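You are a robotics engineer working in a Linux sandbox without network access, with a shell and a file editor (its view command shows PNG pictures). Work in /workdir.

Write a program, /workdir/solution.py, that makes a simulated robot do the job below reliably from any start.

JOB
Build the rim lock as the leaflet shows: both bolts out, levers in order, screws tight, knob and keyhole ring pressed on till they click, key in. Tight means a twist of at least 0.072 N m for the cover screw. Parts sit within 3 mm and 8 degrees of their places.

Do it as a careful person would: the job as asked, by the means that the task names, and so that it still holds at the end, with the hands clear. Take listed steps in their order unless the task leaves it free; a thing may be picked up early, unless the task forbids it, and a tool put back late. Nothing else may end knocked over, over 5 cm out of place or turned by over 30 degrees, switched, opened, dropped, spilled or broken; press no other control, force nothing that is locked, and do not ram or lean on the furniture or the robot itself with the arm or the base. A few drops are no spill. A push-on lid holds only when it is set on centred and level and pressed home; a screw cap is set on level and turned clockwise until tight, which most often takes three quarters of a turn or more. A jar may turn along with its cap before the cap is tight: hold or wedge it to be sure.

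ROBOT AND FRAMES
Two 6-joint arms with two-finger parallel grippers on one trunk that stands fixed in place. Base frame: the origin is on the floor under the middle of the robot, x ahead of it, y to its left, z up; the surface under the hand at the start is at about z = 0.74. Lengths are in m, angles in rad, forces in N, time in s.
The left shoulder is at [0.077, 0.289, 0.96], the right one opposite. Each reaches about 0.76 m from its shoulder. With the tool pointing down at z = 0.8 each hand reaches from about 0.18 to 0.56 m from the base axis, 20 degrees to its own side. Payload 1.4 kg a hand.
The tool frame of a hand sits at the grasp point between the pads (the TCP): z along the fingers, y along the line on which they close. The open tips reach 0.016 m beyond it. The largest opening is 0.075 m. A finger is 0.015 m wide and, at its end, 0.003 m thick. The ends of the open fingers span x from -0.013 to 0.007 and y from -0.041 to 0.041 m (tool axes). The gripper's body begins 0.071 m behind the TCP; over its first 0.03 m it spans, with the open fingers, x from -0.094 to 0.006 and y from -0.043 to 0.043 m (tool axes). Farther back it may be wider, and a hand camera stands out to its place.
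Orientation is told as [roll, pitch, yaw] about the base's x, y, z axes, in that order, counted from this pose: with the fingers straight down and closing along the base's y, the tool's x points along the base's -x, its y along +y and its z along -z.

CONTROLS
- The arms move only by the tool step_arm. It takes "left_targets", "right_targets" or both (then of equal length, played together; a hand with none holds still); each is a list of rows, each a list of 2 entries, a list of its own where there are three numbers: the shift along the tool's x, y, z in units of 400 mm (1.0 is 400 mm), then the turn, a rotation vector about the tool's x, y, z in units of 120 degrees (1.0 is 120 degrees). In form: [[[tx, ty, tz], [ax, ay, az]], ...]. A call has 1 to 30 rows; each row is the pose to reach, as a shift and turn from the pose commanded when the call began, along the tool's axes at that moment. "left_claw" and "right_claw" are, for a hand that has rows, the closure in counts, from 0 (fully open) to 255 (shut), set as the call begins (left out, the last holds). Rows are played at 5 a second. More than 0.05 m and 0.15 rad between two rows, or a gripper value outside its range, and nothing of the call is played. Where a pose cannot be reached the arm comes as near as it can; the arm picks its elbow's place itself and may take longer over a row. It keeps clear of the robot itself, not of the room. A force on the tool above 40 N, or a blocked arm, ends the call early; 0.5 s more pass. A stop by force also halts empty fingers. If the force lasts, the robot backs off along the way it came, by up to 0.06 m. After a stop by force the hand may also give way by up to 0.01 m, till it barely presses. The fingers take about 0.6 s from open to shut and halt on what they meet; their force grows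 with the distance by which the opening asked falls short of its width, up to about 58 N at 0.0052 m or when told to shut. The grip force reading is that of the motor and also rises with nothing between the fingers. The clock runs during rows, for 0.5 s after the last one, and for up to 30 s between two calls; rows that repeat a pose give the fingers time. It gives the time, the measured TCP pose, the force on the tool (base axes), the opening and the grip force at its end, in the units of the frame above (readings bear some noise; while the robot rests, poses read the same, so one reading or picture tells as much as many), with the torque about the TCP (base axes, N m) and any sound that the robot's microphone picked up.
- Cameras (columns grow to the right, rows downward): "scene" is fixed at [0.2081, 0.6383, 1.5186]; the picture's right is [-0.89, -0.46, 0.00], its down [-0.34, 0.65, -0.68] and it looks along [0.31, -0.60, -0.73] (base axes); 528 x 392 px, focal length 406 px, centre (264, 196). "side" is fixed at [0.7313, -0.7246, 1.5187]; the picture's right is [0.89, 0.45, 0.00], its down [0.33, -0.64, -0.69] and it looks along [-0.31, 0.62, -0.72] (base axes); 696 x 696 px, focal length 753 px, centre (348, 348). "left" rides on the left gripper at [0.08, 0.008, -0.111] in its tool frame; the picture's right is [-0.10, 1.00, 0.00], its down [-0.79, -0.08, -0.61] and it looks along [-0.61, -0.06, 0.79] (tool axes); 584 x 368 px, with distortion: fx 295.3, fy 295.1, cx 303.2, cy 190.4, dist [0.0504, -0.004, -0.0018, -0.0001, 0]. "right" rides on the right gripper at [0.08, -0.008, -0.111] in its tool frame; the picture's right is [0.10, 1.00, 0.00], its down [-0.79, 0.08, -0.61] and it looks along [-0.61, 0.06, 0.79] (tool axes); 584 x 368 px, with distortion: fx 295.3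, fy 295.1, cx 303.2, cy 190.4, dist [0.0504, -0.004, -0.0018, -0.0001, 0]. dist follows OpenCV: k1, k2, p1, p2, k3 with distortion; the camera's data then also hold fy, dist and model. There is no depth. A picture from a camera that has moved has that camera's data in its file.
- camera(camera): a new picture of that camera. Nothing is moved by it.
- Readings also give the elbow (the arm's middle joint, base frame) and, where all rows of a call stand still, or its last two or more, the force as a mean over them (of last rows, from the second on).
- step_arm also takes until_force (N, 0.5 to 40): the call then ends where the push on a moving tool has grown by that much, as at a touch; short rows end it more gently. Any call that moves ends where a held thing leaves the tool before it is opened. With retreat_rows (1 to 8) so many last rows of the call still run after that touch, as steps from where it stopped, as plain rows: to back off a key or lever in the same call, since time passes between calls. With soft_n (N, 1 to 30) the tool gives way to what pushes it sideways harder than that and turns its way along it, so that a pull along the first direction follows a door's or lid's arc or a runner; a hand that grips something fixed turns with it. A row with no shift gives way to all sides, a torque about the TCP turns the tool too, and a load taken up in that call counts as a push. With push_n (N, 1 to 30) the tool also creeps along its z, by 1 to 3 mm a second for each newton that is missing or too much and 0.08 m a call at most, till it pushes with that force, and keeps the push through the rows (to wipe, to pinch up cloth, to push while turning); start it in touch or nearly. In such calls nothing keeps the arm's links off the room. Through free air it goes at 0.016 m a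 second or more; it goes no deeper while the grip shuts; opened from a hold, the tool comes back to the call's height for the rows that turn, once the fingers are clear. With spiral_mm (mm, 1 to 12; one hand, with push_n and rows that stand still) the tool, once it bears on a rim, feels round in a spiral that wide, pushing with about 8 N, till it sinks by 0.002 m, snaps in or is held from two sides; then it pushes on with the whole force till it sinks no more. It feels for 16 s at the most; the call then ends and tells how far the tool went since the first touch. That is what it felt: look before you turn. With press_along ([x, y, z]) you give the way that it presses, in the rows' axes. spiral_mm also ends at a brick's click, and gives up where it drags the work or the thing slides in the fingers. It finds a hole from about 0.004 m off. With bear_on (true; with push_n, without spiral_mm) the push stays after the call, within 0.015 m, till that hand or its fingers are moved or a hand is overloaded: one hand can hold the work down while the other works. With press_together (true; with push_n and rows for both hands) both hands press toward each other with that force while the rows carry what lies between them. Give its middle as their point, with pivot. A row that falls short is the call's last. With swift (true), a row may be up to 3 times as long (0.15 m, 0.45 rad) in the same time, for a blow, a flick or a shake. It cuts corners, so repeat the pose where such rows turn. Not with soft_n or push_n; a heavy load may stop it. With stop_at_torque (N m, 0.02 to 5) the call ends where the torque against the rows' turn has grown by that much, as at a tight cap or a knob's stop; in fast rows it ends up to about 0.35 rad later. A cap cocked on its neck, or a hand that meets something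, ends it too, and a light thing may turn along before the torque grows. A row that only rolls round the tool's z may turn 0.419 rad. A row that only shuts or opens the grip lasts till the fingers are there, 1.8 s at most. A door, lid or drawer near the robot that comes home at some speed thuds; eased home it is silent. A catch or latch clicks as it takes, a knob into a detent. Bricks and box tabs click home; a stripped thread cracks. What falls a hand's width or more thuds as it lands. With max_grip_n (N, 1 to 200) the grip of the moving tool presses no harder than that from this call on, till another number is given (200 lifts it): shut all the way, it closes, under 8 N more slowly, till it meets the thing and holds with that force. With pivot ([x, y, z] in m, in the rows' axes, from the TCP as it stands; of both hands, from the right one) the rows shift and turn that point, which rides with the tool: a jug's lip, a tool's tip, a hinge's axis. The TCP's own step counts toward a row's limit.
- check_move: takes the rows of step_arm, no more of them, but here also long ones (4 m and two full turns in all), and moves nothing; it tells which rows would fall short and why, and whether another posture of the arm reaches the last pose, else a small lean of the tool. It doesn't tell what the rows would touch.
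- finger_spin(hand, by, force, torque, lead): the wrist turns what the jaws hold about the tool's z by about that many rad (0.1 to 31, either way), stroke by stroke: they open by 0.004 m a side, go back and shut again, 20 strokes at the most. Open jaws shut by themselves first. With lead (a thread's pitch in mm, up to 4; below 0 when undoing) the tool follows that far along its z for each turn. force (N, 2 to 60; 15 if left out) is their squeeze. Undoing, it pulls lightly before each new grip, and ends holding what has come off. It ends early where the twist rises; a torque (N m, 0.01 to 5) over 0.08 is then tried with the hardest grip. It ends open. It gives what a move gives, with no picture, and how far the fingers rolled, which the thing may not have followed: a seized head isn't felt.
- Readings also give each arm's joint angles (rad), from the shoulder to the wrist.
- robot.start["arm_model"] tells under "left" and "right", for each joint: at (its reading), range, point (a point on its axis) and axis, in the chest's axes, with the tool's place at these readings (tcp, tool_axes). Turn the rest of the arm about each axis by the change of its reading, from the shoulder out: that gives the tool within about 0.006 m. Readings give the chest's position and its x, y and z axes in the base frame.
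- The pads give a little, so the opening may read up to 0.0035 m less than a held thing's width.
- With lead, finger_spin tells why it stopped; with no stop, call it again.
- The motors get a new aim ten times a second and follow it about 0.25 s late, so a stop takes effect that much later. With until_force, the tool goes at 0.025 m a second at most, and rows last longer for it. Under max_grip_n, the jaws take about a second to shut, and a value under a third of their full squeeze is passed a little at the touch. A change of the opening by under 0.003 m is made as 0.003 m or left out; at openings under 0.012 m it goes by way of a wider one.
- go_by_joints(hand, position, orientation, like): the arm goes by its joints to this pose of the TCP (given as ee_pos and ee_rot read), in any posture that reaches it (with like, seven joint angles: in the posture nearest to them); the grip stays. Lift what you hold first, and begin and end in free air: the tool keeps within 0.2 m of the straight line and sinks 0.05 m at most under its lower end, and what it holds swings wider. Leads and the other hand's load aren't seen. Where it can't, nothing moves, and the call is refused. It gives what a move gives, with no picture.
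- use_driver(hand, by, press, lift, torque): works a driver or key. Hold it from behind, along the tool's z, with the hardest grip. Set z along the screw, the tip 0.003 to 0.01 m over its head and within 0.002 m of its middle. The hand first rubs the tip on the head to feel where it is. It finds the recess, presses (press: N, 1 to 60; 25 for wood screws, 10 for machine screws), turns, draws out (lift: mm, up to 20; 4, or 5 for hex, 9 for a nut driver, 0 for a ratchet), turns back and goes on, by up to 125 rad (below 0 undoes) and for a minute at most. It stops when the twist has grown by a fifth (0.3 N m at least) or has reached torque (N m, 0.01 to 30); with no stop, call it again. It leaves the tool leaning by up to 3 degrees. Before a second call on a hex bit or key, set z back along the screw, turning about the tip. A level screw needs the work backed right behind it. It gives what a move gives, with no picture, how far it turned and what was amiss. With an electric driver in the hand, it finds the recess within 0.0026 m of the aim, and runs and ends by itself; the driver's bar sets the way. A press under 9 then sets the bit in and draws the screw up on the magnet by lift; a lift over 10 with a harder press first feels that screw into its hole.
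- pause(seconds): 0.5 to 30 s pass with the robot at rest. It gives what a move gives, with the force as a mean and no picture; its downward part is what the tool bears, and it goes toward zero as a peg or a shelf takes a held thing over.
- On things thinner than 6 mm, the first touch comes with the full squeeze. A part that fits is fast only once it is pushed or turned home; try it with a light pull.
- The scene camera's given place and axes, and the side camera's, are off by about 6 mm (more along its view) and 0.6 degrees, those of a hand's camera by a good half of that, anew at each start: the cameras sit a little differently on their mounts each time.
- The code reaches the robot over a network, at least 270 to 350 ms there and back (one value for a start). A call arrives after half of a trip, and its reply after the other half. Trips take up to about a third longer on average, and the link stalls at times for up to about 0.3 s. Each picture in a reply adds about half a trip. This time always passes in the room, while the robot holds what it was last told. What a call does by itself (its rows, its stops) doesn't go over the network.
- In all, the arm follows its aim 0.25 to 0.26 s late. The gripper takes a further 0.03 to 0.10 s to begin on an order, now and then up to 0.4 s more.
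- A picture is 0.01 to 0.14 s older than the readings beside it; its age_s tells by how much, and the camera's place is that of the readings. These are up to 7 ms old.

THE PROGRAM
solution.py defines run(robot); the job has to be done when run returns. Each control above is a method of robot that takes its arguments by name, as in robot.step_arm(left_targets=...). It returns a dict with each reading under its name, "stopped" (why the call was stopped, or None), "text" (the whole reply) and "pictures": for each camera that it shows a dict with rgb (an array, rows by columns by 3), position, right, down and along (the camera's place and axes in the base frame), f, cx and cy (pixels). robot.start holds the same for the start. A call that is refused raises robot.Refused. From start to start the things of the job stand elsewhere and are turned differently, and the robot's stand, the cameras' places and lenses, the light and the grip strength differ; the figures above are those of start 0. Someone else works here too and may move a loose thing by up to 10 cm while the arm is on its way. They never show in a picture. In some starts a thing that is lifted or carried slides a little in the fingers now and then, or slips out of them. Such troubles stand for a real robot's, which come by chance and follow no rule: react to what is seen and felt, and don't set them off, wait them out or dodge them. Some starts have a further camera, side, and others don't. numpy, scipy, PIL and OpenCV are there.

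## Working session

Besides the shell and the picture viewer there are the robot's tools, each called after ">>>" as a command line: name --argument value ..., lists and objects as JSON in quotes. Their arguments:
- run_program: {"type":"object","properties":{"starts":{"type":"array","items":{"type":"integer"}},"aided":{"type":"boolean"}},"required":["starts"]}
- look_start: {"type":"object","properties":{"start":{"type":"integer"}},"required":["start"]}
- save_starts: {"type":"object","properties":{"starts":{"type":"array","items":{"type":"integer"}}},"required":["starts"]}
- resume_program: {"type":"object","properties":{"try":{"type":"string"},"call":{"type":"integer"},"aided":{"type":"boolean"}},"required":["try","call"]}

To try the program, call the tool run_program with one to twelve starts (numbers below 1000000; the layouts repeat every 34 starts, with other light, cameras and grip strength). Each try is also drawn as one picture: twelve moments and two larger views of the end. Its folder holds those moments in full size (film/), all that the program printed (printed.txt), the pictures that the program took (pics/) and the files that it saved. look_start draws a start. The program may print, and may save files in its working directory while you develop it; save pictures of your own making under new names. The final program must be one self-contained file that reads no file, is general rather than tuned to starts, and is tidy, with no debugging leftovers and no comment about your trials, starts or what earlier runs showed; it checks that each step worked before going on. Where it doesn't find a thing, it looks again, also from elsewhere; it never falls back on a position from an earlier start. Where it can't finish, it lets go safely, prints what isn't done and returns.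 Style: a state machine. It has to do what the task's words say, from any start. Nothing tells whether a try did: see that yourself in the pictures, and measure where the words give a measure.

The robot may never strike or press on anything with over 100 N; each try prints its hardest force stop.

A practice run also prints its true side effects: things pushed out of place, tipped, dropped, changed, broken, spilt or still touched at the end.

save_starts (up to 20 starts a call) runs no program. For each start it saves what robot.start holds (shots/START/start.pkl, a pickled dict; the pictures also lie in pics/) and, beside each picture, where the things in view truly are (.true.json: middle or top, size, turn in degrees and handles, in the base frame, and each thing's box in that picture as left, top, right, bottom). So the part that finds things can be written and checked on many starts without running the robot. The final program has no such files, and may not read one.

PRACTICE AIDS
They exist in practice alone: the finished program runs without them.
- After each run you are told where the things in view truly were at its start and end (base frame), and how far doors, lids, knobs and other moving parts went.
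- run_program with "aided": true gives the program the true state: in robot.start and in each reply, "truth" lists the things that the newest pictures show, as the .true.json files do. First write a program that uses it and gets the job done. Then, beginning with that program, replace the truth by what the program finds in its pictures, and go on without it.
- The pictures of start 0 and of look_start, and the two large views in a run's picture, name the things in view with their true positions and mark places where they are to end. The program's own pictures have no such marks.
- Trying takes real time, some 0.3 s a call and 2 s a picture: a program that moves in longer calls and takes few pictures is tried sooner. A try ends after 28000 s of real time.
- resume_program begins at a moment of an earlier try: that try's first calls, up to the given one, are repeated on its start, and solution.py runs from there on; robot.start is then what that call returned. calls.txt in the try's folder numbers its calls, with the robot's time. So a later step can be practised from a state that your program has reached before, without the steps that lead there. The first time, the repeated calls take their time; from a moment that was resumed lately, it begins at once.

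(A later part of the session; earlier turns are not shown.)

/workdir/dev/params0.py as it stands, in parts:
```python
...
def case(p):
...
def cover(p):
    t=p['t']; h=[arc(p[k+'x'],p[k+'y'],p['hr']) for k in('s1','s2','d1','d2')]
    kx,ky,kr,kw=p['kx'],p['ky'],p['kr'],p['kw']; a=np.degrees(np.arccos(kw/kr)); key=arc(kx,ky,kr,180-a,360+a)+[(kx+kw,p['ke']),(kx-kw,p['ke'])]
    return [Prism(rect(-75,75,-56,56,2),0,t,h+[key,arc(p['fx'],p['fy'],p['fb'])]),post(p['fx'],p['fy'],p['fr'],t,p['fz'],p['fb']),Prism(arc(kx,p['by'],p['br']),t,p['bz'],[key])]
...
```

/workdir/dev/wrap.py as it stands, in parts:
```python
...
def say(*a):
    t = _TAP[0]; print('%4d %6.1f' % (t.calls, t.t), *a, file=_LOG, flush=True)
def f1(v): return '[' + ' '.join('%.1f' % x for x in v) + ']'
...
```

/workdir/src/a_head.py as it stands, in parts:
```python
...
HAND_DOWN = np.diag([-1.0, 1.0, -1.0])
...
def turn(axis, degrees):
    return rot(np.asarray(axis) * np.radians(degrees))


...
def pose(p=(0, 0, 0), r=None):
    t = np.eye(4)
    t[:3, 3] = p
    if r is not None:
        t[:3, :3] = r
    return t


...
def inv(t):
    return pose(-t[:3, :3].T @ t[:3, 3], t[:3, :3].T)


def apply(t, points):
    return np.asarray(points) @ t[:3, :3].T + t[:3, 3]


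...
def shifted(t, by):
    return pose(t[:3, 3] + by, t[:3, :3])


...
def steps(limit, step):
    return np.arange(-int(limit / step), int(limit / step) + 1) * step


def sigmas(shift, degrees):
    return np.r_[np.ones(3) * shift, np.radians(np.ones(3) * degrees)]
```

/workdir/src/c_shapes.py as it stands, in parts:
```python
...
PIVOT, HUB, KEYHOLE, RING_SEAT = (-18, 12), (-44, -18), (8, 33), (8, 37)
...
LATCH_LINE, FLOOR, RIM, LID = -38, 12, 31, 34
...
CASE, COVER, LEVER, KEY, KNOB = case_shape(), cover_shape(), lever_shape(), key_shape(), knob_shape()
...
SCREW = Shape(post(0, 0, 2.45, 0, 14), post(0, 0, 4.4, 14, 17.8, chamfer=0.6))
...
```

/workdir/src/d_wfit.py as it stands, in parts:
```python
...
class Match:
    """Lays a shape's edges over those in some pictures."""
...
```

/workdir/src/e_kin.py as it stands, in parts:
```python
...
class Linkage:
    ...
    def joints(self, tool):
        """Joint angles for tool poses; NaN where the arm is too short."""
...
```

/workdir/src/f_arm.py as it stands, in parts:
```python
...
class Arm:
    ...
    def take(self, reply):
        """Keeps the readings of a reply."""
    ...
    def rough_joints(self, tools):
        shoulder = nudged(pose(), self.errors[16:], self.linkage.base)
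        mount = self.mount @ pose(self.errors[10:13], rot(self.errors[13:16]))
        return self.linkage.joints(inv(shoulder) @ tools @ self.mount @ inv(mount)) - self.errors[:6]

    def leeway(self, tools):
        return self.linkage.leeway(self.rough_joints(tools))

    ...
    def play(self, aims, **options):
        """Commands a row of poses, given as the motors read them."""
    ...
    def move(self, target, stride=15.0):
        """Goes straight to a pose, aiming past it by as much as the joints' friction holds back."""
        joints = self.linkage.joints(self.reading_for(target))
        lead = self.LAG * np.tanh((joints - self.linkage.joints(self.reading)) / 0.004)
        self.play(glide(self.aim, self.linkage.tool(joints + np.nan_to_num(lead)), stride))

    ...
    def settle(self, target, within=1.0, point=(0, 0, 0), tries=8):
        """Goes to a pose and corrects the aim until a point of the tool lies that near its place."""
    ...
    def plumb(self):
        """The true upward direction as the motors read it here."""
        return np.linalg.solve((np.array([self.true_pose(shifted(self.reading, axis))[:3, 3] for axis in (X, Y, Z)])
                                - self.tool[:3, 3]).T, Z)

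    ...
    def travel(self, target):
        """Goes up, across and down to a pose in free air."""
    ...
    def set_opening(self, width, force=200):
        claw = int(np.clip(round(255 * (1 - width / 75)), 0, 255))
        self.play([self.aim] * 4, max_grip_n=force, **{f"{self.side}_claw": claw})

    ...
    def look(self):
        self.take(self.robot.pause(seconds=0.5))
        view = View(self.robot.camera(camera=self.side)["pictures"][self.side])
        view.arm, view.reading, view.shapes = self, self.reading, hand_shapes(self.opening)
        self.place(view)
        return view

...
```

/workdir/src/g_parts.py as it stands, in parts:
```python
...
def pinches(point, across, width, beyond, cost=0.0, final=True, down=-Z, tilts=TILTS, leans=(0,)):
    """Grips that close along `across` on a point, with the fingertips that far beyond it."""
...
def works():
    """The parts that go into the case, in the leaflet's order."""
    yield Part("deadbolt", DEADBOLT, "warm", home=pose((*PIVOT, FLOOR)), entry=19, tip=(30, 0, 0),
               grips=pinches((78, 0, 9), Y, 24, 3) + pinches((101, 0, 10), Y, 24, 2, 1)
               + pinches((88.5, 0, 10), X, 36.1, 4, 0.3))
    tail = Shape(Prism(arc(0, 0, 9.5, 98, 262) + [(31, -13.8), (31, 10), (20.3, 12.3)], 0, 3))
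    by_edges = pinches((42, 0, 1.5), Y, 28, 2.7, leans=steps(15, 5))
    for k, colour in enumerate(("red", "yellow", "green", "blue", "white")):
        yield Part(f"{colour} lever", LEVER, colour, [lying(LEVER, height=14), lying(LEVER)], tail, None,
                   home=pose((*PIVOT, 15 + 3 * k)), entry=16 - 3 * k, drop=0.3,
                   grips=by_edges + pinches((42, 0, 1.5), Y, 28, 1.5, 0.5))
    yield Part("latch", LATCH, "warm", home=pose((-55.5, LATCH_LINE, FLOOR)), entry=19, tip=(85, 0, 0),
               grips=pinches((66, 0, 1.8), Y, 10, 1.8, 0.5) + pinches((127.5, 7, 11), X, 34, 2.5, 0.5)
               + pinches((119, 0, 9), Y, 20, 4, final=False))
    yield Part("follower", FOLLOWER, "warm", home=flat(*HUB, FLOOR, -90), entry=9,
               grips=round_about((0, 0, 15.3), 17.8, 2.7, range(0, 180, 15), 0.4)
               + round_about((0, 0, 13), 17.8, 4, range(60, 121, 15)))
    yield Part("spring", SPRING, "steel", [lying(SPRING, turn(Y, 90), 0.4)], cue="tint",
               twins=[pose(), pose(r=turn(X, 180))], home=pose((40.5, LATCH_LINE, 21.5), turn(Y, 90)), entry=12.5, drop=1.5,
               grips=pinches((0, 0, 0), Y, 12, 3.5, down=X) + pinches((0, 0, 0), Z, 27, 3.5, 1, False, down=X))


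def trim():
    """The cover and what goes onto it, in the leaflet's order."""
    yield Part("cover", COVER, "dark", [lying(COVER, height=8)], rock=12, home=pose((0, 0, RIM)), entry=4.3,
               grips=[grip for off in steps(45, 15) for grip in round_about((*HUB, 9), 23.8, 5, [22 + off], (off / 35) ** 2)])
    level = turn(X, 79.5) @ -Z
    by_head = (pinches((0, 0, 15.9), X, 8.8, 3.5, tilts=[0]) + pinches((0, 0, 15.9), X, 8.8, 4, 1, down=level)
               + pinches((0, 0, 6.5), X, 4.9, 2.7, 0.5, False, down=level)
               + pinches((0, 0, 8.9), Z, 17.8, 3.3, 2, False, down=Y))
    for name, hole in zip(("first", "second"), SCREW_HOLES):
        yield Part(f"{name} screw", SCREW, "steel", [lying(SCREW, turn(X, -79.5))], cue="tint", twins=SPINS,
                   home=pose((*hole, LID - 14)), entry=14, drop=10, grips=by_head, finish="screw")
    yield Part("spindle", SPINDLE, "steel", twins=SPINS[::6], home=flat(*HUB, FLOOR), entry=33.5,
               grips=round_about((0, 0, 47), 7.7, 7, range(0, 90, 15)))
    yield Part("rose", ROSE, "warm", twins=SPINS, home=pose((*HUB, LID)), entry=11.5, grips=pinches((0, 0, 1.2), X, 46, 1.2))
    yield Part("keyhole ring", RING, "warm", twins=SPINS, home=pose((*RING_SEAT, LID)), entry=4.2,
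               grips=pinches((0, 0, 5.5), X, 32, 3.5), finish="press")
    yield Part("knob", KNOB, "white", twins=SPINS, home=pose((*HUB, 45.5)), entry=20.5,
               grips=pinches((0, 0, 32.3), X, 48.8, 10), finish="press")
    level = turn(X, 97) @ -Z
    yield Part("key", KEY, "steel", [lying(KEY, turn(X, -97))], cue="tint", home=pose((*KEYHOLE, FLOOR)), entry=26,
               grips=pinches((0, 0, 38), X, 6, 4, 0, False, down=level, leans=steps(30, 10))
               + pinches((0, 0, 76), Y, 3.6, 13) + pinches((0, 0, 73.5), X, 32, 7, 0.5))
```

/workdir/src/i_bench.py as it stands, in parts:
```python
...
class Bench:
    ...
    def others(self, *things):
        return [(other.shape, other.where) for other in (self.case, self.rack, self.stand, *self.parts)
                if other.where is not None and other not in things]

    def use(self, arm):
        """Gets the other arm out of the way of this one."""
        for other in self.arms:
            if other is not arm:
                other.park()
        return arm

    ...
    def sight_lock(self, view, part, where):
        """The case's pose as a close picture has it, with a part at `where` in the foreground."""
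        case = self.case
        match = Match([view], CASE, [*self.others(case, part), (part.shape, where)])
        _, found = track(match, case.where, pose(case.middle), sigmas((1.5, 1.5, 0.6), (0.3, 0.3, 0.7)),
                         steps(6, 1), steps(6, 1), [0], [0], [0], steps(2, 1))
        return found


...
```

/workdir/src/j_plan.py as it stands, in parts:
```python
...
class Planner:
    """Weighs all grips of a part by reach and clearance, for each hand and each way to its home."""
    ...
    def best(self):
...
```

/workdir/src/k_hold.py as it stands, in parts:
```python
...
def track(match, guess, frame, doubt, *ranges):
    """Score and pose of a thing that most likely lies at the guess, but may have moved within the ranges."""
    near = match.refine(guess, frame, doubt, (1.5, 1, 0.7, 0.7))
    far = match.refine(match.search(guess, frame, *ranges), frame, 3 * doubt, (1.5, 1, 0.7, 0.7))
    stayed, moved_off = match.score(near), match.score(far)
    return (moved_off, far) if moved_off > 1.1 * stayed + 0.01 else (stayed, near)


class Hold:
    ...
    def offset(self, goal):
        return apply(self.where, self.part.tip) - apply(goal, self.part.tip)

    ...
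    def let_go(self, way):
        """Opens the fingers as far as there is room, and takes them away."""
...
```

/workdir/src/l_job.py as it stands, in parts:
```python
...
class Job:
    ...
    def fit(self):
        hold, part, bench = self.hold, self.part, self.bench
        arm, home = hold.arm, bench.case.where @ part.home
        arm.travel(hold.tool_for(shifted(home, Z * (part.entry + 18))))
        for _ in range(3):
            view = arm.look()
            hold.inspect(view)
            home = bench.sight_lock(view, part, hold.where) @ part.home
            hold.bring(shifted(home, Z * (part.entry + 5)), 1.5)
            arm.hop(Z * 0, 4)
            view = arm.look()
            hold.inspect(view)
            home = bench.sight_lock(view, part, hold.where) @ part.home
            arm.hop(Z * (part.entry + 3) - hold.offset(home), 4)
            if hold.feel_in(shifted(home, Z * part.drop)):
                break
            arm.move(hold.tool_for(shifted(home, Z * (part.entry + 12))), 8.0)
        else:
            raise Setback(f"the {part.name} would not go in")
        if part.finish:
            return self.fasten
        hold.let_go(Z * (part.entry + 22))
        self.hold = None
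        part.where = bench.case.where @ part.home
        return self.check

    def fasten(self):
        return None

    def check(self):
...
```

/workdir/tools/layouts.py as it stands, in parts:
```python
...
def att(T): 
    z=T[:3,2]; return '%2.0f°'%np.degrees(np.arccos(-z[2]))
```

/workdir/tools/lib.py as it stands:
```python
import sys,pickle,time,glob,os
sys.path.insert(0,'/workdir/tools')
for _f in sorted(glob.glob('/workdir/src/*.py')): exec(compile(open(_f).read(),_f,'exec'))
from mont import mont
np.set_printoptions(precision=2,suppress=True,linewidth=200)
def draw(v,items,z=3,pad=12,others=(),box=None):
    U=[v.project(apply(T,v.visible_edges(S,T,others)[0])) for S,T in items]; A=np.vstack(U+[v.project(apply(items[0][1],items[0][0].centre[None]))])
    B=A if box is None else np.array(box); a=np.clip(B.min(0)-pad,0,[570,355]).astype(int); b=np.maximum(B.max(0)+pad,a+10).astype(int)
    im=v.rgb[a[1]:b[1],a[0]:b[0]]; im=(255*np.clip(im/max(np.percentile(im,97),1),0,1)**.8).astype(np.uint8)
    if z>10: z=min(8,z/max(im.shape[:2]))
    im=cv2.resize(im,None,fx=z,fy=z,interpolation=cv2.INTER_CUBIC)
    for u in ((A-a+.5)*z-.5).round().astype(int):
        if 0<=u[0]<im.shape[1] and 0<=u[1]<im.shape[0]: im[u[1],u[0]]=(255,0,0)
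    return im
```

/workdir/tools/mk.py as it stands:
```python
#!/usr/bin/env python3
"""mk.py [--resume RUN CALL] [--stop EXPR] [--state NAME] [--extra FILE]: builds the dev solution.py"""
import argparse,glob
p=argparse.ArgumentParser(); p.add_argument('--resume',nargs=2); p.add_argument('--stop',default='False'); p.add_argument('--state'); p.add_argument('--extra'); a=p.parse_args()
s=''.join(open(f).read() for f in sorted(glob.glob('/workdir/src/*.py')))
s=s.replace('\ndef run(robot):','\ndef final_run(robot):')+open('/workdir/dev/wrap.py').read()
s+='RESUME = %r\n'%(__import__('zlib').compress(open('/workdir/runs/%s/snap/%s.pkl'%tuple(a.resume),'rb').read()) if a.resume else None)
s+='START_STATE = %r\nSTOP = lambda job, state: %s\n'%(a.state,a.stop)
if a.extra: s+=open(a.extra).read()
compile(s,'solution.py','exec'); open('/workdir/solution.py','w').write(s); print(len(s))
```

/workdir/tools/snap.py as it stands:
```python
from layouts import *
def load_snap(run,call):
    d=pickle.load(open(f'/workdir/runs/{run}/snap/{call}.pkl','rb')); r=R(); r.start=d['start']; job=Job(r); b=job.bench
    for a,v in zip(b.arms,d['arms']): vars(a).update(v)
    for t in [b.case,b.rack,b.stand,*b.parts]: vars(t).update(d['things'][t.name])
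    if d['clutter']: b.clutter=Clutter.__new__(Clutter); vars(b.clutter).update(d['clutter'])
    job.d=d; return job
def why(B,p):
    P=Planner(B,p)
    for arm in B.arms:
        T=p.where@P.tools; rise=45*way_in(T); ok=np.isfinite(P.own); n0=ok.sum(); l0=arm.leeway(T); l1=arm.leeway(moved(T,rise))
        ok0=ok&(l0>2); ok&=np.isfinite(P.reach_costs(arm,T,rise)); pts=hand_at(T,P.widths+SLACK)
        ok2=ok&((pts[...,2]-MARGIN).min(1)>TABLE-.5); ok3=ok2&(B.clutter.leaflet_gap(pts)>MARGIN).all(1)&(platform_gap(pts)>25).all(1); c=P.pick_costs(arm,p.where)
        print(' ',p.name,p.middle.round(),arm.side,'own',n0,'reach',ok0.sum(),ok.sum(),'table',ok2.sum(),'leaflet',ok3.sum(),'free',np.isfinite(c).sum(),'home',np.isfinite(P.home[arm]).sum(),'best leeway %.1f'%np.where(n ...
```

View /tmp/a.png

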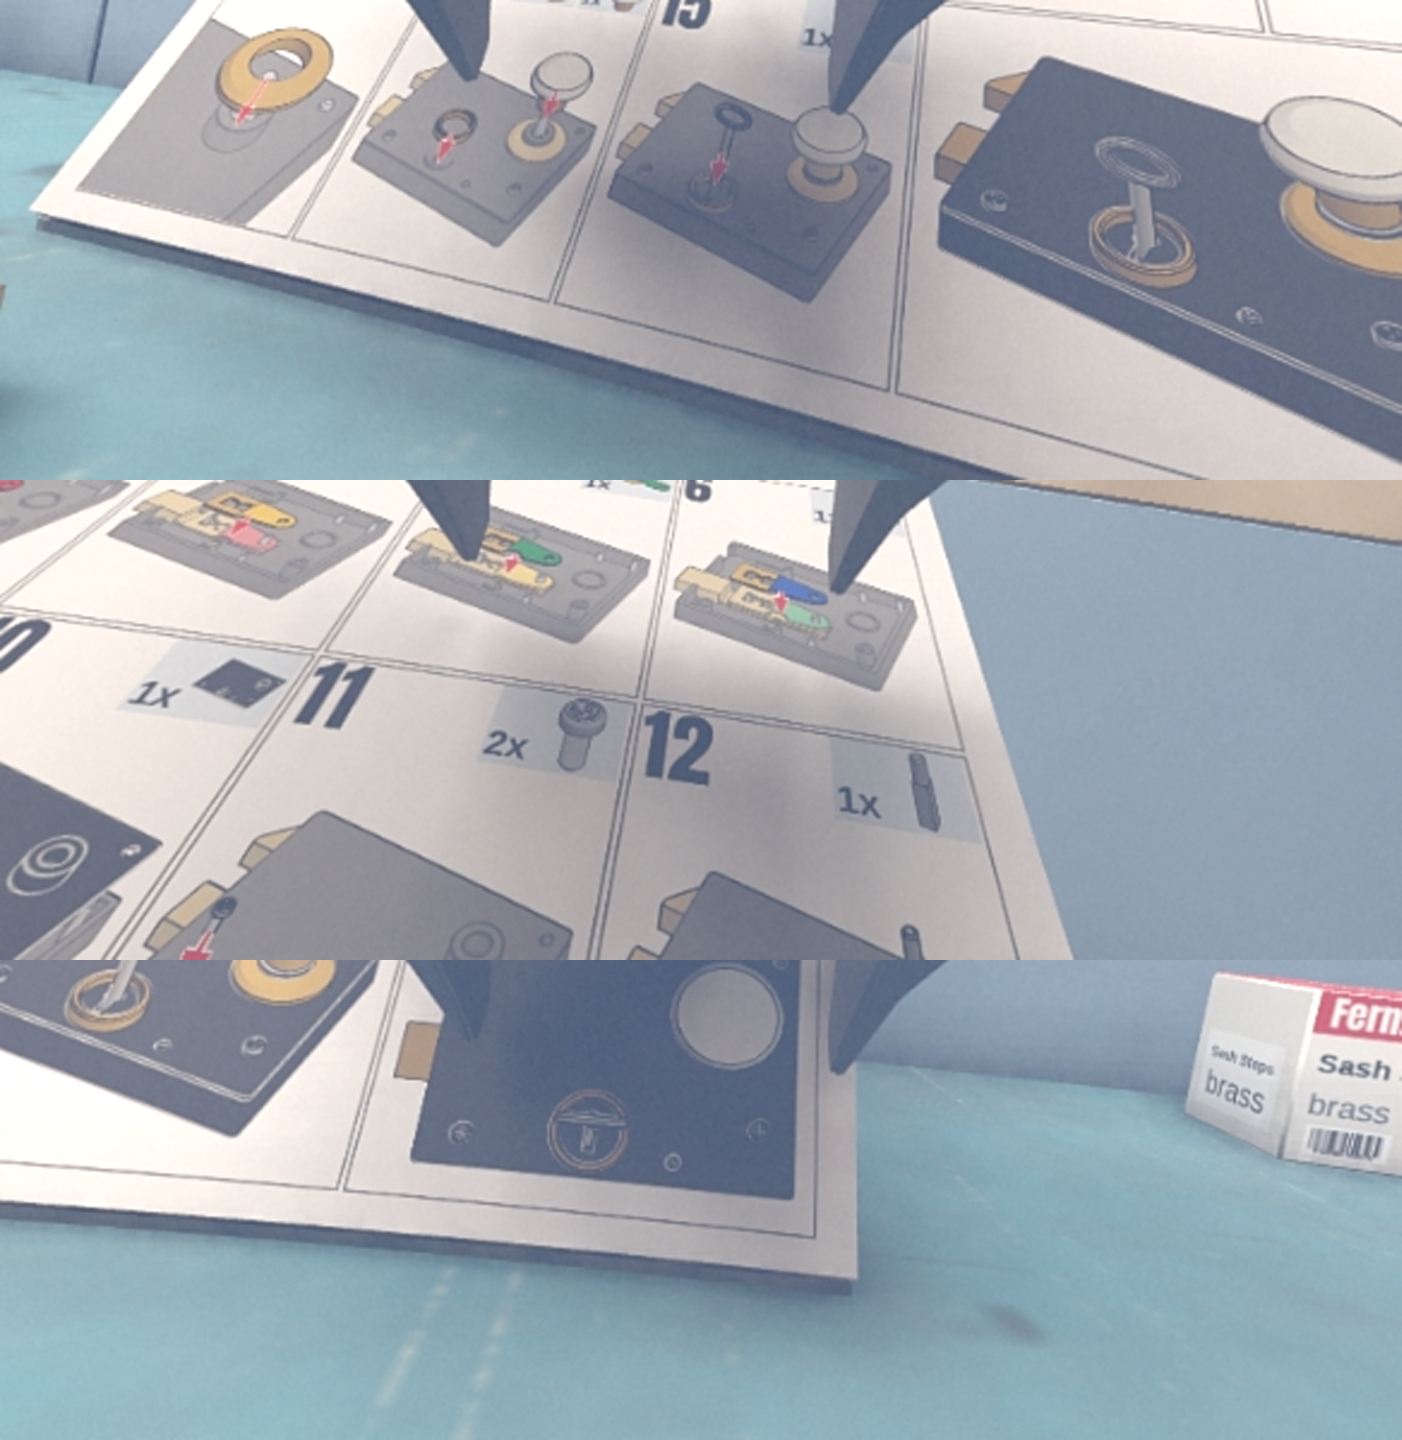

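```bash
cd /workdir && export OMP_NUM_THREADS=1 && python - <<'E'
import re
def sub(f,a,b):
    s=open(f).read(); assert s.count(a)==1,(f,a,s.count(a)); open(f,'w').write(s.replace(a,b))
sub('src/g_parts.py','entry=12.5, drop=1.5,\n               grips=pinches((0, 0, 0), Y, 12, 3.5, down=X)','entry=12.5, drop=2,\n               grips=pinches((0, 0, 0), Y, 12, 2.5, down=X)')
sub('src/g_parts.py','home=pose((*RING_SEAT, LID)), entry=4.2,','home=pose((*RING_SEAT, LID)), entry=4.2, drop=1,')
sub('src/g_parts.py','home=pose((*HUB, 45.5)), entry=20.5,','home=pose((*HUB, 45.5)), entry=20.5, drop=8,')
sub('src/i_bench.py','''        case = self.case
        match = Match([view], CASE, [*self.others(case, part), (part.shape, where)])
        _, found = track(match, case.where, pose(case.middle), sigmas((1.5, 1.5, 0.6), (0.3, 0.3, 0.7)),
                         steps(6, 1), steps(6, 1), [0], [0], [0], steps(2, 1))
        return found''','''        cover = self.named["cover"]
        anchor, place = (cover, cover.home) if cover.fitted else (self.case, pose())
        match = Match([view], anchor.shape, [*self.others(anchor, part), (part.shape, where)])
        _, found = track(match, anchor.where, pose(anchor.middle), sigmas((1.5, 1.5, 0.6), (0.3, 0.3, 0.7)),
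                         steps(6, 1), steps(6, 1), [0], [0], [0], steps(2, 1))
        return found @ inv(place)''')
sub('src/l_job.py','''        if part.finish:
            return self.fasten
        hold.let_go(Z * (part.entry + 22))
        self.hold = None
        part.where = bench.case.where @ part.home
        return self.check

    def fasten(self):
        return None
''','''        if part.finish == "press":
            return self.press_home
        hold.let_go(Z * (part.entry + 22))
        self.hold = None
        part.where = bench.case.where @ part.home
        return self.screw_down if part.finish else self.check

    def press_home(self):
        hold, part = self.hold, self.part
        arm, home = hold.arm, self.bench.case.where @ part.home
        before = arm.tool
        for force in (10, 20, 30):
            try:
                arm.play([arm.aim] * 10, push_n=force, press_along=list(arm.aim[:3, :3].T @ -arm.plumb()))
            except Setback:
                pass
            say("press", force, f1(hold.offset(home)), arm.reply["text"])
        hold.let_go(Z * (part.entry + 22))
        self.hold = None
        part.where = home
        return self.check

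    def screw_down(self):
        part, bench = self.part, self.bench
        where = shifted(bench.case.where @ part.home, Z * 8)
        tools = np.array([pose(apply(where, Z * 30), turn(Z, yaw) @ HAND_DOWN) for yaw in range(0, 360, 10)])
        arm = bench.use(max(bench.arms, key=lambda arm: (arm.leeway(tools) > 2).sum() + arm.leeway(tools).max() / 100))
        tool = tools[np.nanargmin(np.abs(arm.rough_joints(tools)[:, 5]))]
        arm.set_opening(18)
        arm.travel(shifted(tool, 25 * Z))
        for _ in range(5):
            arm.settle(pose(apply(where, Z * 45), tool[:3, :3]), 1.5)
            view = arm.look()
            home = bench.sight_lock(view, part, where) @ part.home
            match = Match([view], SCREW, bench.others(part))
            _, where = track(match, pose((*home[:2, 3], where[2, 3])), home, sigmas((0.4, 0.4, 2), (3, 3, 0.1)), [0], [0], steps(8, 1), [0], [0], [0])
            say("screw stands", f1((where - home)[:3, 3]))
            if _ > 0.2 and where[2, 3] - home[2, 3] < 0.5 and "twist" in arm.reply["text"]:
                break
            arm.settle(pose(apply(where, Z * (17.8 - 3.0 + 16)), tool[:3, :3]), 0.6)
            arm.look()
            arm.take(arm.robot.finger_spin(hand=arm.side, by=31, force=15, torque=0.12, lead=0.8))
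            text = arm.reply["text"]
            say("spun; tip at", f1(apply(arm.tool, 16 * Z) - home[:3, 3]), "opening", arm.opening, np.degrees(arm.linkage.joints(arm.reading)).round())
            arm.aim, arm.aim_known = arm.reading, False
            arm.look()
            arm.move(shifted(arm.tool, 15 * Z))
            if "twist" in text or "torque" in text.replace("ft_torque", ""):
                break
        arm.travel(shifted(tool, 25 * Z))
        self.plan.arm, self.plan.taker = arm, None
        return self.check
''')
E
python tools/mk.py --resume 016_start19 404 && cat > /tmp/t.py <<'E'
import sys; sys.path.insert(0,'/workdir/tools')
from snap import *
j=load_snap('016_start19',404); B=j.bench
for p in B.parts[8:]:
    t=time.time()
    try:
        pl=Planner(B,p).best(); print(p.name,pl.arm.side,'%.1f'%pl.cost,pl.grip.width,att(p.where@pl.grip.tool),att(B.case.where@p.home@(pl.taker_grip or pl.grip).tool),'H' if pl.taker else 'R' if pl.stop is not None else '', '%.1fs'%(time.time()-t))
    except Setback: why(B,p)
    p.where=B.case.where@p.home
E
python /tmp/t.py
```

```text
192415
spring right 1.4 12  0°  0°  0.1s
cover right 2.0 23.8 17° 30°  0.1s
  first screw [ 591. -118.  744.] right own 2208 reach 377 350 table 0 leaflet 0 free 0 home 192 best leeway 41.4
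  first screw [ 591. -118.  744.] left own 2208 reach 108 108 table 0 leaflet 0 free 0 home 48 best leeway 26.7
second screw left 6.2 4.9  0° 80° R 1.0s
spindle right 2.4 7.7 38° 37°  0.4s
rose right 2.2 46  8°  8°  0.5s
keyhole ring right 0.5 32  7°  7°  0.6s
knob left 3.9 48.8 52° 53°  0.3s
key left 6.4 6 45° 23° H 0.9s
```

```bash
cd /workdir && export OMP_NUM_THREADS=1 && python - <<'E'
def sub(f,a,b):
    s=open(f).read(); assert s.count(a)==1,(f,a,s.count(a)); open(f,'w').write(s.replace(a,b))
sub('src/g_parts.py','pinches((0, 0, 8.9), Z, 17.8, 3.3, 2, False, down=Y))','pinches((0, 0, 8.9), np.cross(X, level), 18.3, 3, 2, False, down=level))')
E
python tools/mk.py --resume 016_start19 404 && python /tmp/t.py
```

```text
192434
spring right 1.4 12  0°  0°  0.1s
cover right 2.0 23.8 17° 30°  0.1s
first screw right 8.3 18.3 22° 80° R 0.9s
second screw left 6.2 4.9  0° 80° R 1.0s
spindle right 2.4 7.7 38° 37°  0.4s
rose right 2.2 46  8°  8°  0.5s
keyhole ring right 0.5 32  7°  7°  0.6s
knob left 3.9 48.8 52° 53°  0.3s
key left 6.4 6 45° 23° H 0.9s
```

>>> resume_program --try "016_start19" --call 404

```text
start 19: the program ran to its end; ended at 989 s after 164 calls; force stops 0; side effects: rim cover is still touched; picture: runs/017_start19/film.png
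truly, at the start (base frame, m): brass deadbolt middle [0.256, -0.072, 0.749], turned -103.0 degrees; red lock lever middle [0.503, -0.01, 0.755], turned -90.0 degrees; yellow lock lever middle [0.329, -0.01, 0.755], turned -90.0 degrees; green lock lever middle [0.561, -0.01, 0.755], turned -90.0 degrees; blue lock lever middle [0.445, -0.01, 0.755], turned -90.0 degrees; white lock lever middle [0.387, -0.01, 0.755], turned -90.0 degrees; bevelled brass bolt middle [0.282, -0.308, 0.748], turned 62.0 degrees; latch spring middle [0.506, -0.315, 0.746], turned -176.0 degrees; brass follower middle [0.418, -0.314, 0.75], turned -8.0 degrees; black lock cover middle [0.531, -0.458, 0.761], turned -100.0 degrees; square spindle middle [0.519, 0.116, 0.771], turned -110.0 degrees; brass knob rose middle [0.537, -0.197, 0.744], turned -6.0 degrees; long bit key middle [0.413, 0.337, 0.743], turned -133.0 degrees; cover screw middle [0.586, -0.117, 0.744], turned 99.0 degrees; cover screw middle [0.45, 0.132, 0.744], turned -146.0 degrees; white china knob middle [0.637, 0.118, 0.764], turned 24.0 degrees
truly, at the end (base frame, m): brass deadbolt middle [0.403, -0.17, 0.761], turned -90.0 degrees; red lock lever middle [0.402, -0.191, 0.756], turned -89.0 degrees; yellow lock lever middle [0.402, -0.191, 0.759], turned -90.0 degrees; green lock lever middle [0.404, -0.19, 0.762], turned -91.0 degrees; blue lock lever middle [0.403, -0.191, 0.765], turned -90.0 degrees; white lock lever middle [0.403, -0.191, 0.768], turned -90.0 degrees; bevelled brass bolt middle [0.453, -0.182, 0.76], turned -90.0 degrees; latch spring middle [0.452, -0.159, 0.762], turned 92.0 degrees; brass follower middle [0.443, -0.244, 0.761], turned -90.0 degrees; black lock cover middle [0.414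, -0.199, 0.784], turned -101.0 degrees; square spindle middle [0.519, 0.116, 0.771], turned -110.0 degrees; brass knob rose middle [0.537, -0.197, 0.744], turned -6.0 degrees; long bit key middle [0.413, 0.337, 0.743], turned -133.0 degrees; cover screw middle [0.586, -0.117, 0.744], turned 99.0 degrees; cover screw middle [0.45, 0.132, 0.744], turned -146.0 degrees; white china knob middle [0.637, 0.118, 0.764], turned 24.0 degrees
EXC fit cover Setback('the cover would not go in')
calls 568 sim 989 real 719 fitted 9
```

```bash
cd /workdir; head -100 runs/017_start19/log.txt | cut -c1-170
```

```text
 404    0.0 == choose spring (real 0 s, cpu 3 s)
 404    0.0    plan right cost 1.4 width 12 at [510.8 -317.3 744.2] tilt 0° direct
 404    0.0 == pick spring (real 0 s, cpu 3 s)
 405  732.4     opening right 26.0 -> 27.4 tool went [0.0 -0.1 -0.4]
 408  736.9    track v[0] SPRING score 0.25 moved [1.7 0.3 -0.0][-0.0 0.0 2.1]
 409  739.3     opening right 20.0 -> 20.4 tool went [-1.7 0.0 -4.2]
 410  740.6     settled in 1 [0.3 -0.0 0.5][-0.0 0.1 0.2]
 412  741.9    track v[1] SPRING score 0.29 moved [-0.0 0.7 -0.1][-0.0 0.0 0.8]
 416  746.7     settled in 4 [-0.1 -0.2 0.7][0.1 0.1 0.1]
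 417  748.6     opening right 0.0 -> 10.4 tool went [0.3 -0.2 -0.0]
 419  749.9    track v[2] SPRING score 0.19 moved [0.2 -0.1 -0.0][0.0 -0.2 0.0]
 422  753.9    track v[3] SPRING score 0.24 moved [-0.0 0.3 0.0][0.1 -0.7 -0.7]
 422  753.9 == fit spring (real 26 s, cpu 3 s)
 426  764.6    track v[4] SPRING score 0.22 moved [0.4 -2.1 -6.6][11.6 -0.1 -3.9]
 426  764.6    track v[4] CASE score 0.50 moved [1.4 0.2 -0.0][-0.0 0.2 0.1]
 428  767.8     settled in 2 [-0.1 0.2 0.8][-0.1 0.0 -0.3]
 429  769.6       hop [0.0 0.0 0.0] at 
 431  770.9    track v[5] SPRING score 0.17 moved [-0.1 0.4 -0.2][-0.1 0.0 0.2]
 431  770.9    track v[5] CASE score 0.50 moved [1.6 -0.7 0.1][-0.0 0.2 -0.0]
 432  773.4       hop [-0.3 -2.6 -3.2] at 
 435  776.8      sink from [-0.3 2.4 13.6] to [-0.1 1.9 6.5] in 3 False
 436  778.9       hop [0.1 -1.9 0.0] at [-0.1 -1.1 2.7]
 437  780.1      sink from [-0.1 -1.1 2.7] to [-0.1 -1.3 -2.2] in 1 True
 437  780.1     FEEL spring True calls 5 [-0.1 -1.3 -2.2][-0.2 0.1 0.1]
 438  781.7     opening right 15.5 -> 15.4 tool went [-0.4 0.0 -1.1]
 439  783.5 == check spring (real 75 s, cpu 4 s)
 441  784.8    track v[6] CASE score 0.46 moved [1.5 -0.3 0.1][0.1 0.2 -0.0]
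 441  784.8    track v[6] SPRING score 0.24 moved [-0.4 0.6 -0.1][-0.1 -0.0 1.0]
 441  784.8 == next_part spring (real 77 s, cpu 4 s)
 441  784.8 == choose cover (real 77 s, cpu 4 s)
 441  784.8    plan right cost 2.0 width 23.8 at [536.1 -459.2 759.9] tilt 17° direct
 441  784.8 == pick cover (real 77 s, cpu 4 s)
 442  787.4     opening right 37.8 -> 38.4 tool went [0.6 0.3 1.1]
 446  797.8    track v[7] COVER score 0.49 moved [0.5 0.2 -0.2][-0.2 -0.0 -0.3]
 447  800.0     opening right 31.8 -> 31.4 tool went [-0.7 0.0 -2.5]
 448  801.4     settled in 1 [-0.9 -0.9 1.2][0.0 -0.1 -0.0]
 450  802.7    track v[8] COVER score 0.47 moved [0.5 0.5 0.2][-0.0 0.0 0.1]
 459  812.7     settled in 9 [0.2 1.1 -1.2][0.2 0.1 0.1]
 460  814.5     opening right 0.0 -> 23.2 tool went [0.2 -0.6 0.0]
 462  815.8    track v[9] COVER score 0.47 moved [0.2 0.3 0.2][-0.0 -0.1 0.1]
 465  820.0    track v[10] COVER score 0.46 moved [-0.0 0.0 -0.0][-0.0 -0.1 -0.1]
 465  820.0 == fit cover (real 118 s, cpu 5 s)
 469  830.0    track v[11] COVER score 0.43 moved [-0.4 0.0 0.3][0.2 -0.1 0.2]
 469  830.0    track v[11] CASE score 0.37 moved [-0.2 1.2 0.2][-0.2 -0.1 0.1]
 478  841.7     settled in 9 [-8.0 -1.6 -4.7][-0.7 3.0 -0.3]
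 479  843.5       hop [0.0 0.0 0.0] at 
 481  844.8    track v[12] COVER score 0.18 moved [-5.5 -0.9 1.8][0.5 2.1 -1.6]
 481  844.8    track v[12] CASE score 0.46 moved [0.2 0.8 -0.0][0.0 0.1 0.2]
 482  847.3       hop [-35.4 -12.0 -22.6] at 
 485  850.6      sink from [4.8 3.4 15.5] to [6.5 3.3 11.3] in 3 False
 486  852.6       hop [-2.2 -1.1 0.0] at [5.9 2.6 11.3]
 487  854.6       hop [-2.3 -1.0 0.0] at [5.5 1.8 11.2]
 488  856.7       hop [-2.4 -0.8 0.0] at [5.0 0.7 11.6]
 489  858.7       hop [-2.5 -0.3 0.0] at [1.7 0.7 14.0]
 490  860.7       hop [-1.7 -0.7 0.0] at [-8.8 -0.5 9.2]
 493  864.0      sink from [-8.8 -0.5 9.2] to [-2.9 0.4 5.5] in 3 False
 494  866.0       hop [2.5 -0.4 0.0] at [-0.7 -0.1 5.5]
 495  868.0       hop [1.0 0.1 0.0] at [0.3 -0.3 5.5]
 496  870.0       hop [-0.3 1.1 0.0] at [-0.2 -0.4 5.2]
 497  872.0       hop [0.2 1.4 0.0] at [0.5 0.9 5.0]
 498  874.1       hop [-1.0 0.1 0.0] at [-0.9 1.6 4.9]
 499  876.1       hop [1.6 -1.9 0.0] at [0.5 1.5 5.4]
 500  878.1       hop [0.5 -2.2 0.0] at [0.8 -0.6 5.3]
 501  880.1       hop [-1.3 -0.9 0.0] at [0.3 -1.8 5.3]
 502  882.1       hop [-1.2 2.2 0.0] at [-0.5 -2.4 5.0]
 503  884.2       hop [-0.4 2.5 0.0] at [-1.5 0.0 4.9]
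 504  886.2       hop [1.0 0.7 0.0] at [-0.2 1.5 5.4]
 504  886.2     FEEL cover False calls 22 [-0.2 1.5 5.4][2.8 -8.0 -0.4]
 507  888.8    track v[13] COVER score 0.23 moved [8.7 2.4 -1.3][-0.3 4.9 -1.9]
 507  888.8    track v[13] CASE score 0.37 moved [0.1 -0.2 -0.0][0.0 0.1 -0.1]
 513  896.0     settled in 6 [-0.1 0.5 -0.4][-0.1 0.4 0.2]
 514  897.8       hop [0.0 0.0 0.0] at 
 516  899.1    track v[14] COVER score 0.29 moved [0.1 -0.5 0.5][0.8 -0.3 -0.4]
 516  899.1    track v[14] CASE score 0.42 moved [0.6 0.3 -0.1][-0.0 -0.0 -0.2]
 517  901.7       hop [-1.1 0.4 -4.1] at 
 519  903.9      sink from [0.5 0.2 7.9] to [4.2 0.8 4.4] in 2 False
 520  906.0       hop [-2.5 -0.5 0.0] at [1.2 0.5 4.3]
 521  908.0       hop [-1.4 -0.5 0.0] at [0.7 0.4 4.3]
 522  910.0       hop [-0.9 -0.7 0.0] at [-0.7 0.3 4.4]
 523  912.0       hop [0.7 -1.0 0.0] at [-4.4 -0.6 4.7]
 524  914.0       hop [2.5 -0.1 0.0] at [-3.9 -0.8 4.8]
 525  916.0       hop [2.5 0.0 0.0] at [4.6 -1.0 4.3]
 526  918.0       hop [-2.5 0.1 0.0] at [2.3 -1.8 4.2]
 527  920.1       hop [-2.3 1.0 0.0] at [0.2 -1.5 4.5]
 528  922.1       hop [-0.2 1.0 0.0] at [1.0 -0.1 4.2]
 529  924.1       hop [-1.2 -0.4 0.0] at [-3.9 -0.9 4.1]
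 530  926.1       hop [2.5 0.3 0.0] at [1.4 0.1 4.0]
 531  928.1       hop [-1.6 -0.6 0.0] at [-3.8 -0.5 4.3]
 532  930.1       hop [2.5 0.0 0.0] at [1.6 0.3 4.3]
 533  932.1       hop [-1.8 -0.8 0.0] at [0.0 -0.3 4.3]
 534  934.2       hop [-0.3 1.5 0.0] at [0.5 -0.6 4.3]
 535  936.2       hop [-0.7 1.8 0.0] at [-3.3 2.1 3.9]
 535  936.2     FEEL cover False calls 18 [-3.3 2.1 3.9][0.8 -0.4 -0.1]
 538  938.7    track v[15] COVER score 0.28 moved [3.3 1.5 -2.0][-0.5 -1.1 -0.8]
 538  938.7    track v[15] CASE score 0.46 moved [0.7 0.3 -0.1][0.0 0.0 -0.2]
 545  947.1     settled in 7 [0.0 0.4 -0.7][-0.3 0.2 0.3]
 546  949.0       hop [0.0 0.0 0.0] at 
 548  950.3    track v[16] COVER score 0.28 moved [-4.8 -3.1 2.6][-0.1 1.2 -0.7]
 548  950.3    track v[16] CASE score 0.44 moved [0.9 -0.4 -0.2][0.1 0.0 -0.3]
 549  952.8       hop [3.4 1.0 -8.1] at 
```

```bash
cd /workdir && export OMP_NUM_THREADS=1 && python tools/ev.py 017_start19 1:SPRING 3:SPRING 4:SPRING 5:SPRING 6:SPRING 11:all 12:all 14:all 16:all size=520
```

```text
(no output)
```

View /tmp/a.png

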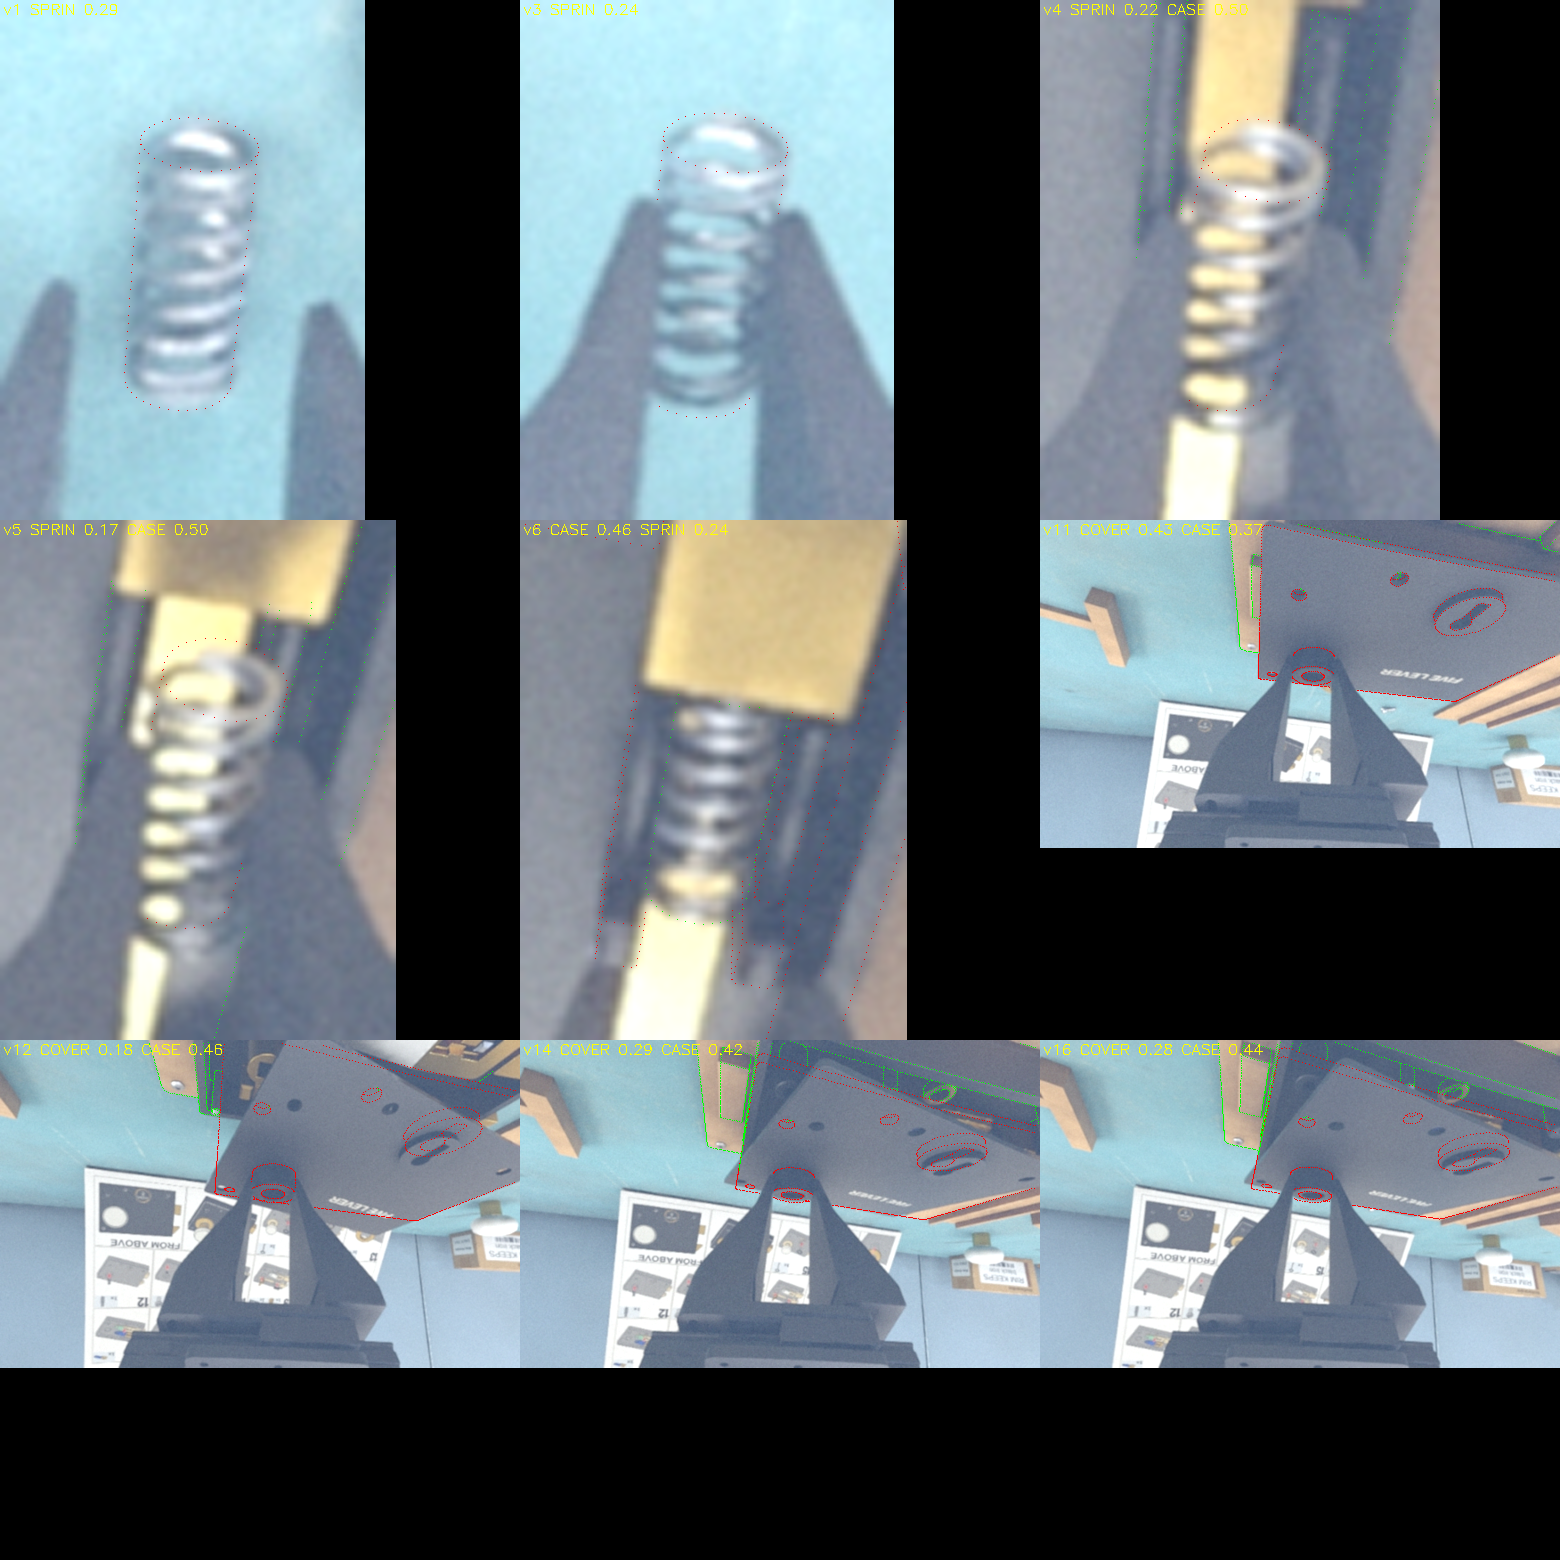

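```bash
cd /workdir && export OMP_NUM_THREADS=1 && grep -v "^ *$" runs/016_start7/log.txt | cut -c1-220 | sed -n 1,200p | awk 'NR>=18' | grep -v "hop \[" | head -70
```

```text
 107  283.1    track v[4] DEADBOLT score 0.52 moved [-0.1 0.1 0.2][-0.1 -0.1 0.1]
 107  283.1    track v[4] CASE score 0.42 moved [0.8 -2.4 0.4][-0.0 -0.2 -0.0]
 109  285.8     settled in 2 [-0.4 0.4 -0.3][0.3 0.2 0.1]
 112  288.7    track v[5] DEADBOLT score 0.52 moved [0.0 -0.1 -0.0][0.1 -0.1 0.0]
 112  288.7    track v[5] CASE score 0.43 moved [0.2 -2.3 0.2][-0.1 -0.1 -0.1]
 116  294.6      sink from [-0.3 1.2 20.5] to [0.6 -0.9 15.6] in 3 False
 130  321.3      sink from [-0.0 -1.3 13.3] to [0.1 -1.3 9.8] in 2 False
 136  331.6      sink from [-0.3 1.5 9.0] to [-0.8 1.3 6.2] in 2 False
 136  331.6     FEEL deadbolt False calls 23 [-0.8 1.3 6.2][0.1 -0.0 0.2]
 139  334.4    track v[6] DEADBOLT score 0.52 moved [0.1 -0.0 0.3][-0.3 0.0 -0.0]
 139  334.4    track v[6] CASE score 0.41 moved [-0.3 -2.0 -0.1][-0.1 -0.2 -0.1]
 142  338.3     settled in 3 [0.5 0.7 -0.8][0.4 0.2 0.2]
 145  341.3    track v[7] DEADBOLT score 0.53 moved [0.0 -0.1 0.2][-0.2 -0.1 -0.1]
 145  341.3    track v[7] CASE score 0.42 moved [0.2 -2.1 0.1][-0.2 -0.1 -0.2]
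 151  350.1      sink from [1.1 -1.4 26.6] to [0.4 -0.7 -0.9] in 5 True
 151  350.1     FEEL deadbolt True calls 5 [0.4 -0.7 -0.9][0.4 0.0 0.0]
 152  352.0     opening left 45.6 -> 45.3 tool went [0.5 -1.7 -1.0]
 153  354.2 == check deadbolt (real 477 s, cpu 98 s)
 155  355.6    track v[8] CASE score 0.42 moved [-0.3 -2.7 -0.8][-0.2 0.0 -0.3]
 155  355.6    track v[8] DEADBOLT score 0.60 moved [0.1 -0.9 0.2][-0.2 -1.2 -0.0]
 155  355.6 == next_part deadbolt (real 479 s, cpu 98 s)
 155  355.6 == choose red lever (real 479 s, cpu 98 s)
 155  355.6    plan right cost 1.8 width 28 at [483.9 44.9 755.4] tilt 23° direct
 155  355.6 == pick red lever (real 479 s, cpu 98 s)
 157  364.7     opening right 42.0 -> 42.1 tool went [0.7 -0.5 0.6]
 160  372.6    track v[9] LEVER score 0.64 moved [2.5 0.8 0.6][0.4 0.0 -0.2]
 161  375.0     opening right 36.0 -> 36.1 tool went [1.6 1.6 3.3]
 162  376.4     settled in 1 [-0.0 0.1 -1.2][-0.1 -0.1 -0.0]
 164  377.7    track v[10] LEVER score 0.67 moved [-1.7 2.1 -0.3][0.5 0.3 0.2]
 165  379.5     settled in 1 [-0.7 -0.2 -0.0][-0.2 -0.1 -0.1]
 166  381.3     opening right 0.0 -> 26.7 tool went [0.2 1.1 0.4]
 168  382.6    track v[11] LEVER score 0.65 moved [0.2 -1.2 -0.4][-0.1 0.1 1.2]
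 171  386.8    track v[12] LEVER score 0.65 moved [-0.0 -0.1 0.1][-0.0 0.3 -0.1]
 171  386.8 == fit red lever (real 514 s, cpu 99 s)
 172  388.7    <step_arm {}> right hand out of reach, approached as far as the arm can: row 2 (row 2: the arm can't take that pose from this posture; short by 0.021 m and 0.0 rad) {}
 172  388.7 Traceback (most recent call last):
  File "solution.py", line 1924, in run
    state = job.step(state) if hasattr(job, 'step') else state()
                                                         ~~~~~^^
  File "solution.py", line 1786, in fit
    arm.travel(hold.tool_for(shifted(home, Z * (part.entry + 18))))
    ~~~~~~~~~~^^^^^^^^^^^^^^^^^^^^^^^^^^^^^^^^^^^^^^^^^^^^^^^^^^^^^
  File "solution.py", line 986, in travel
    self.follow([*self.linkage.tool(up[1:]), *map(self.raised, self.linkage.tool(across[1:-1])),
    ~~~~~~~~~~~^^^^^^^^^^^^^^^^^^^^^^^^^^^^^^^^^^^^^^^^^^^^^^^^^^^^^^^^^^^^^^^^^^^^^^^^^^^^^^^^^
                 *self.linkage.tool(down[::-1])])
                 ^^^^^^^^^^^^^^^^^^^^^^^^^^^^^^^^
  File "solution.py", line 990, in follow
    self.play([aim for a, b in zip([self.aim, *poses], poses) for aim in glide(a, b, 40.0)])
    ~~~~~~~~~^^^^^^^^^^^^^^^^^^^^^^^^^^^^^^^^^^^^^^^^^^^^^^^^^^^^^^^^^^^^^^^^^^^^^^^^^^^^^^^
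  File "solution.py", line 927, in play
    raise Setback(self.reply["stopped"] or f"the {self.side} hand fell short of a pose")
<run_path>.Setback: the right hand fell short of a pose
```

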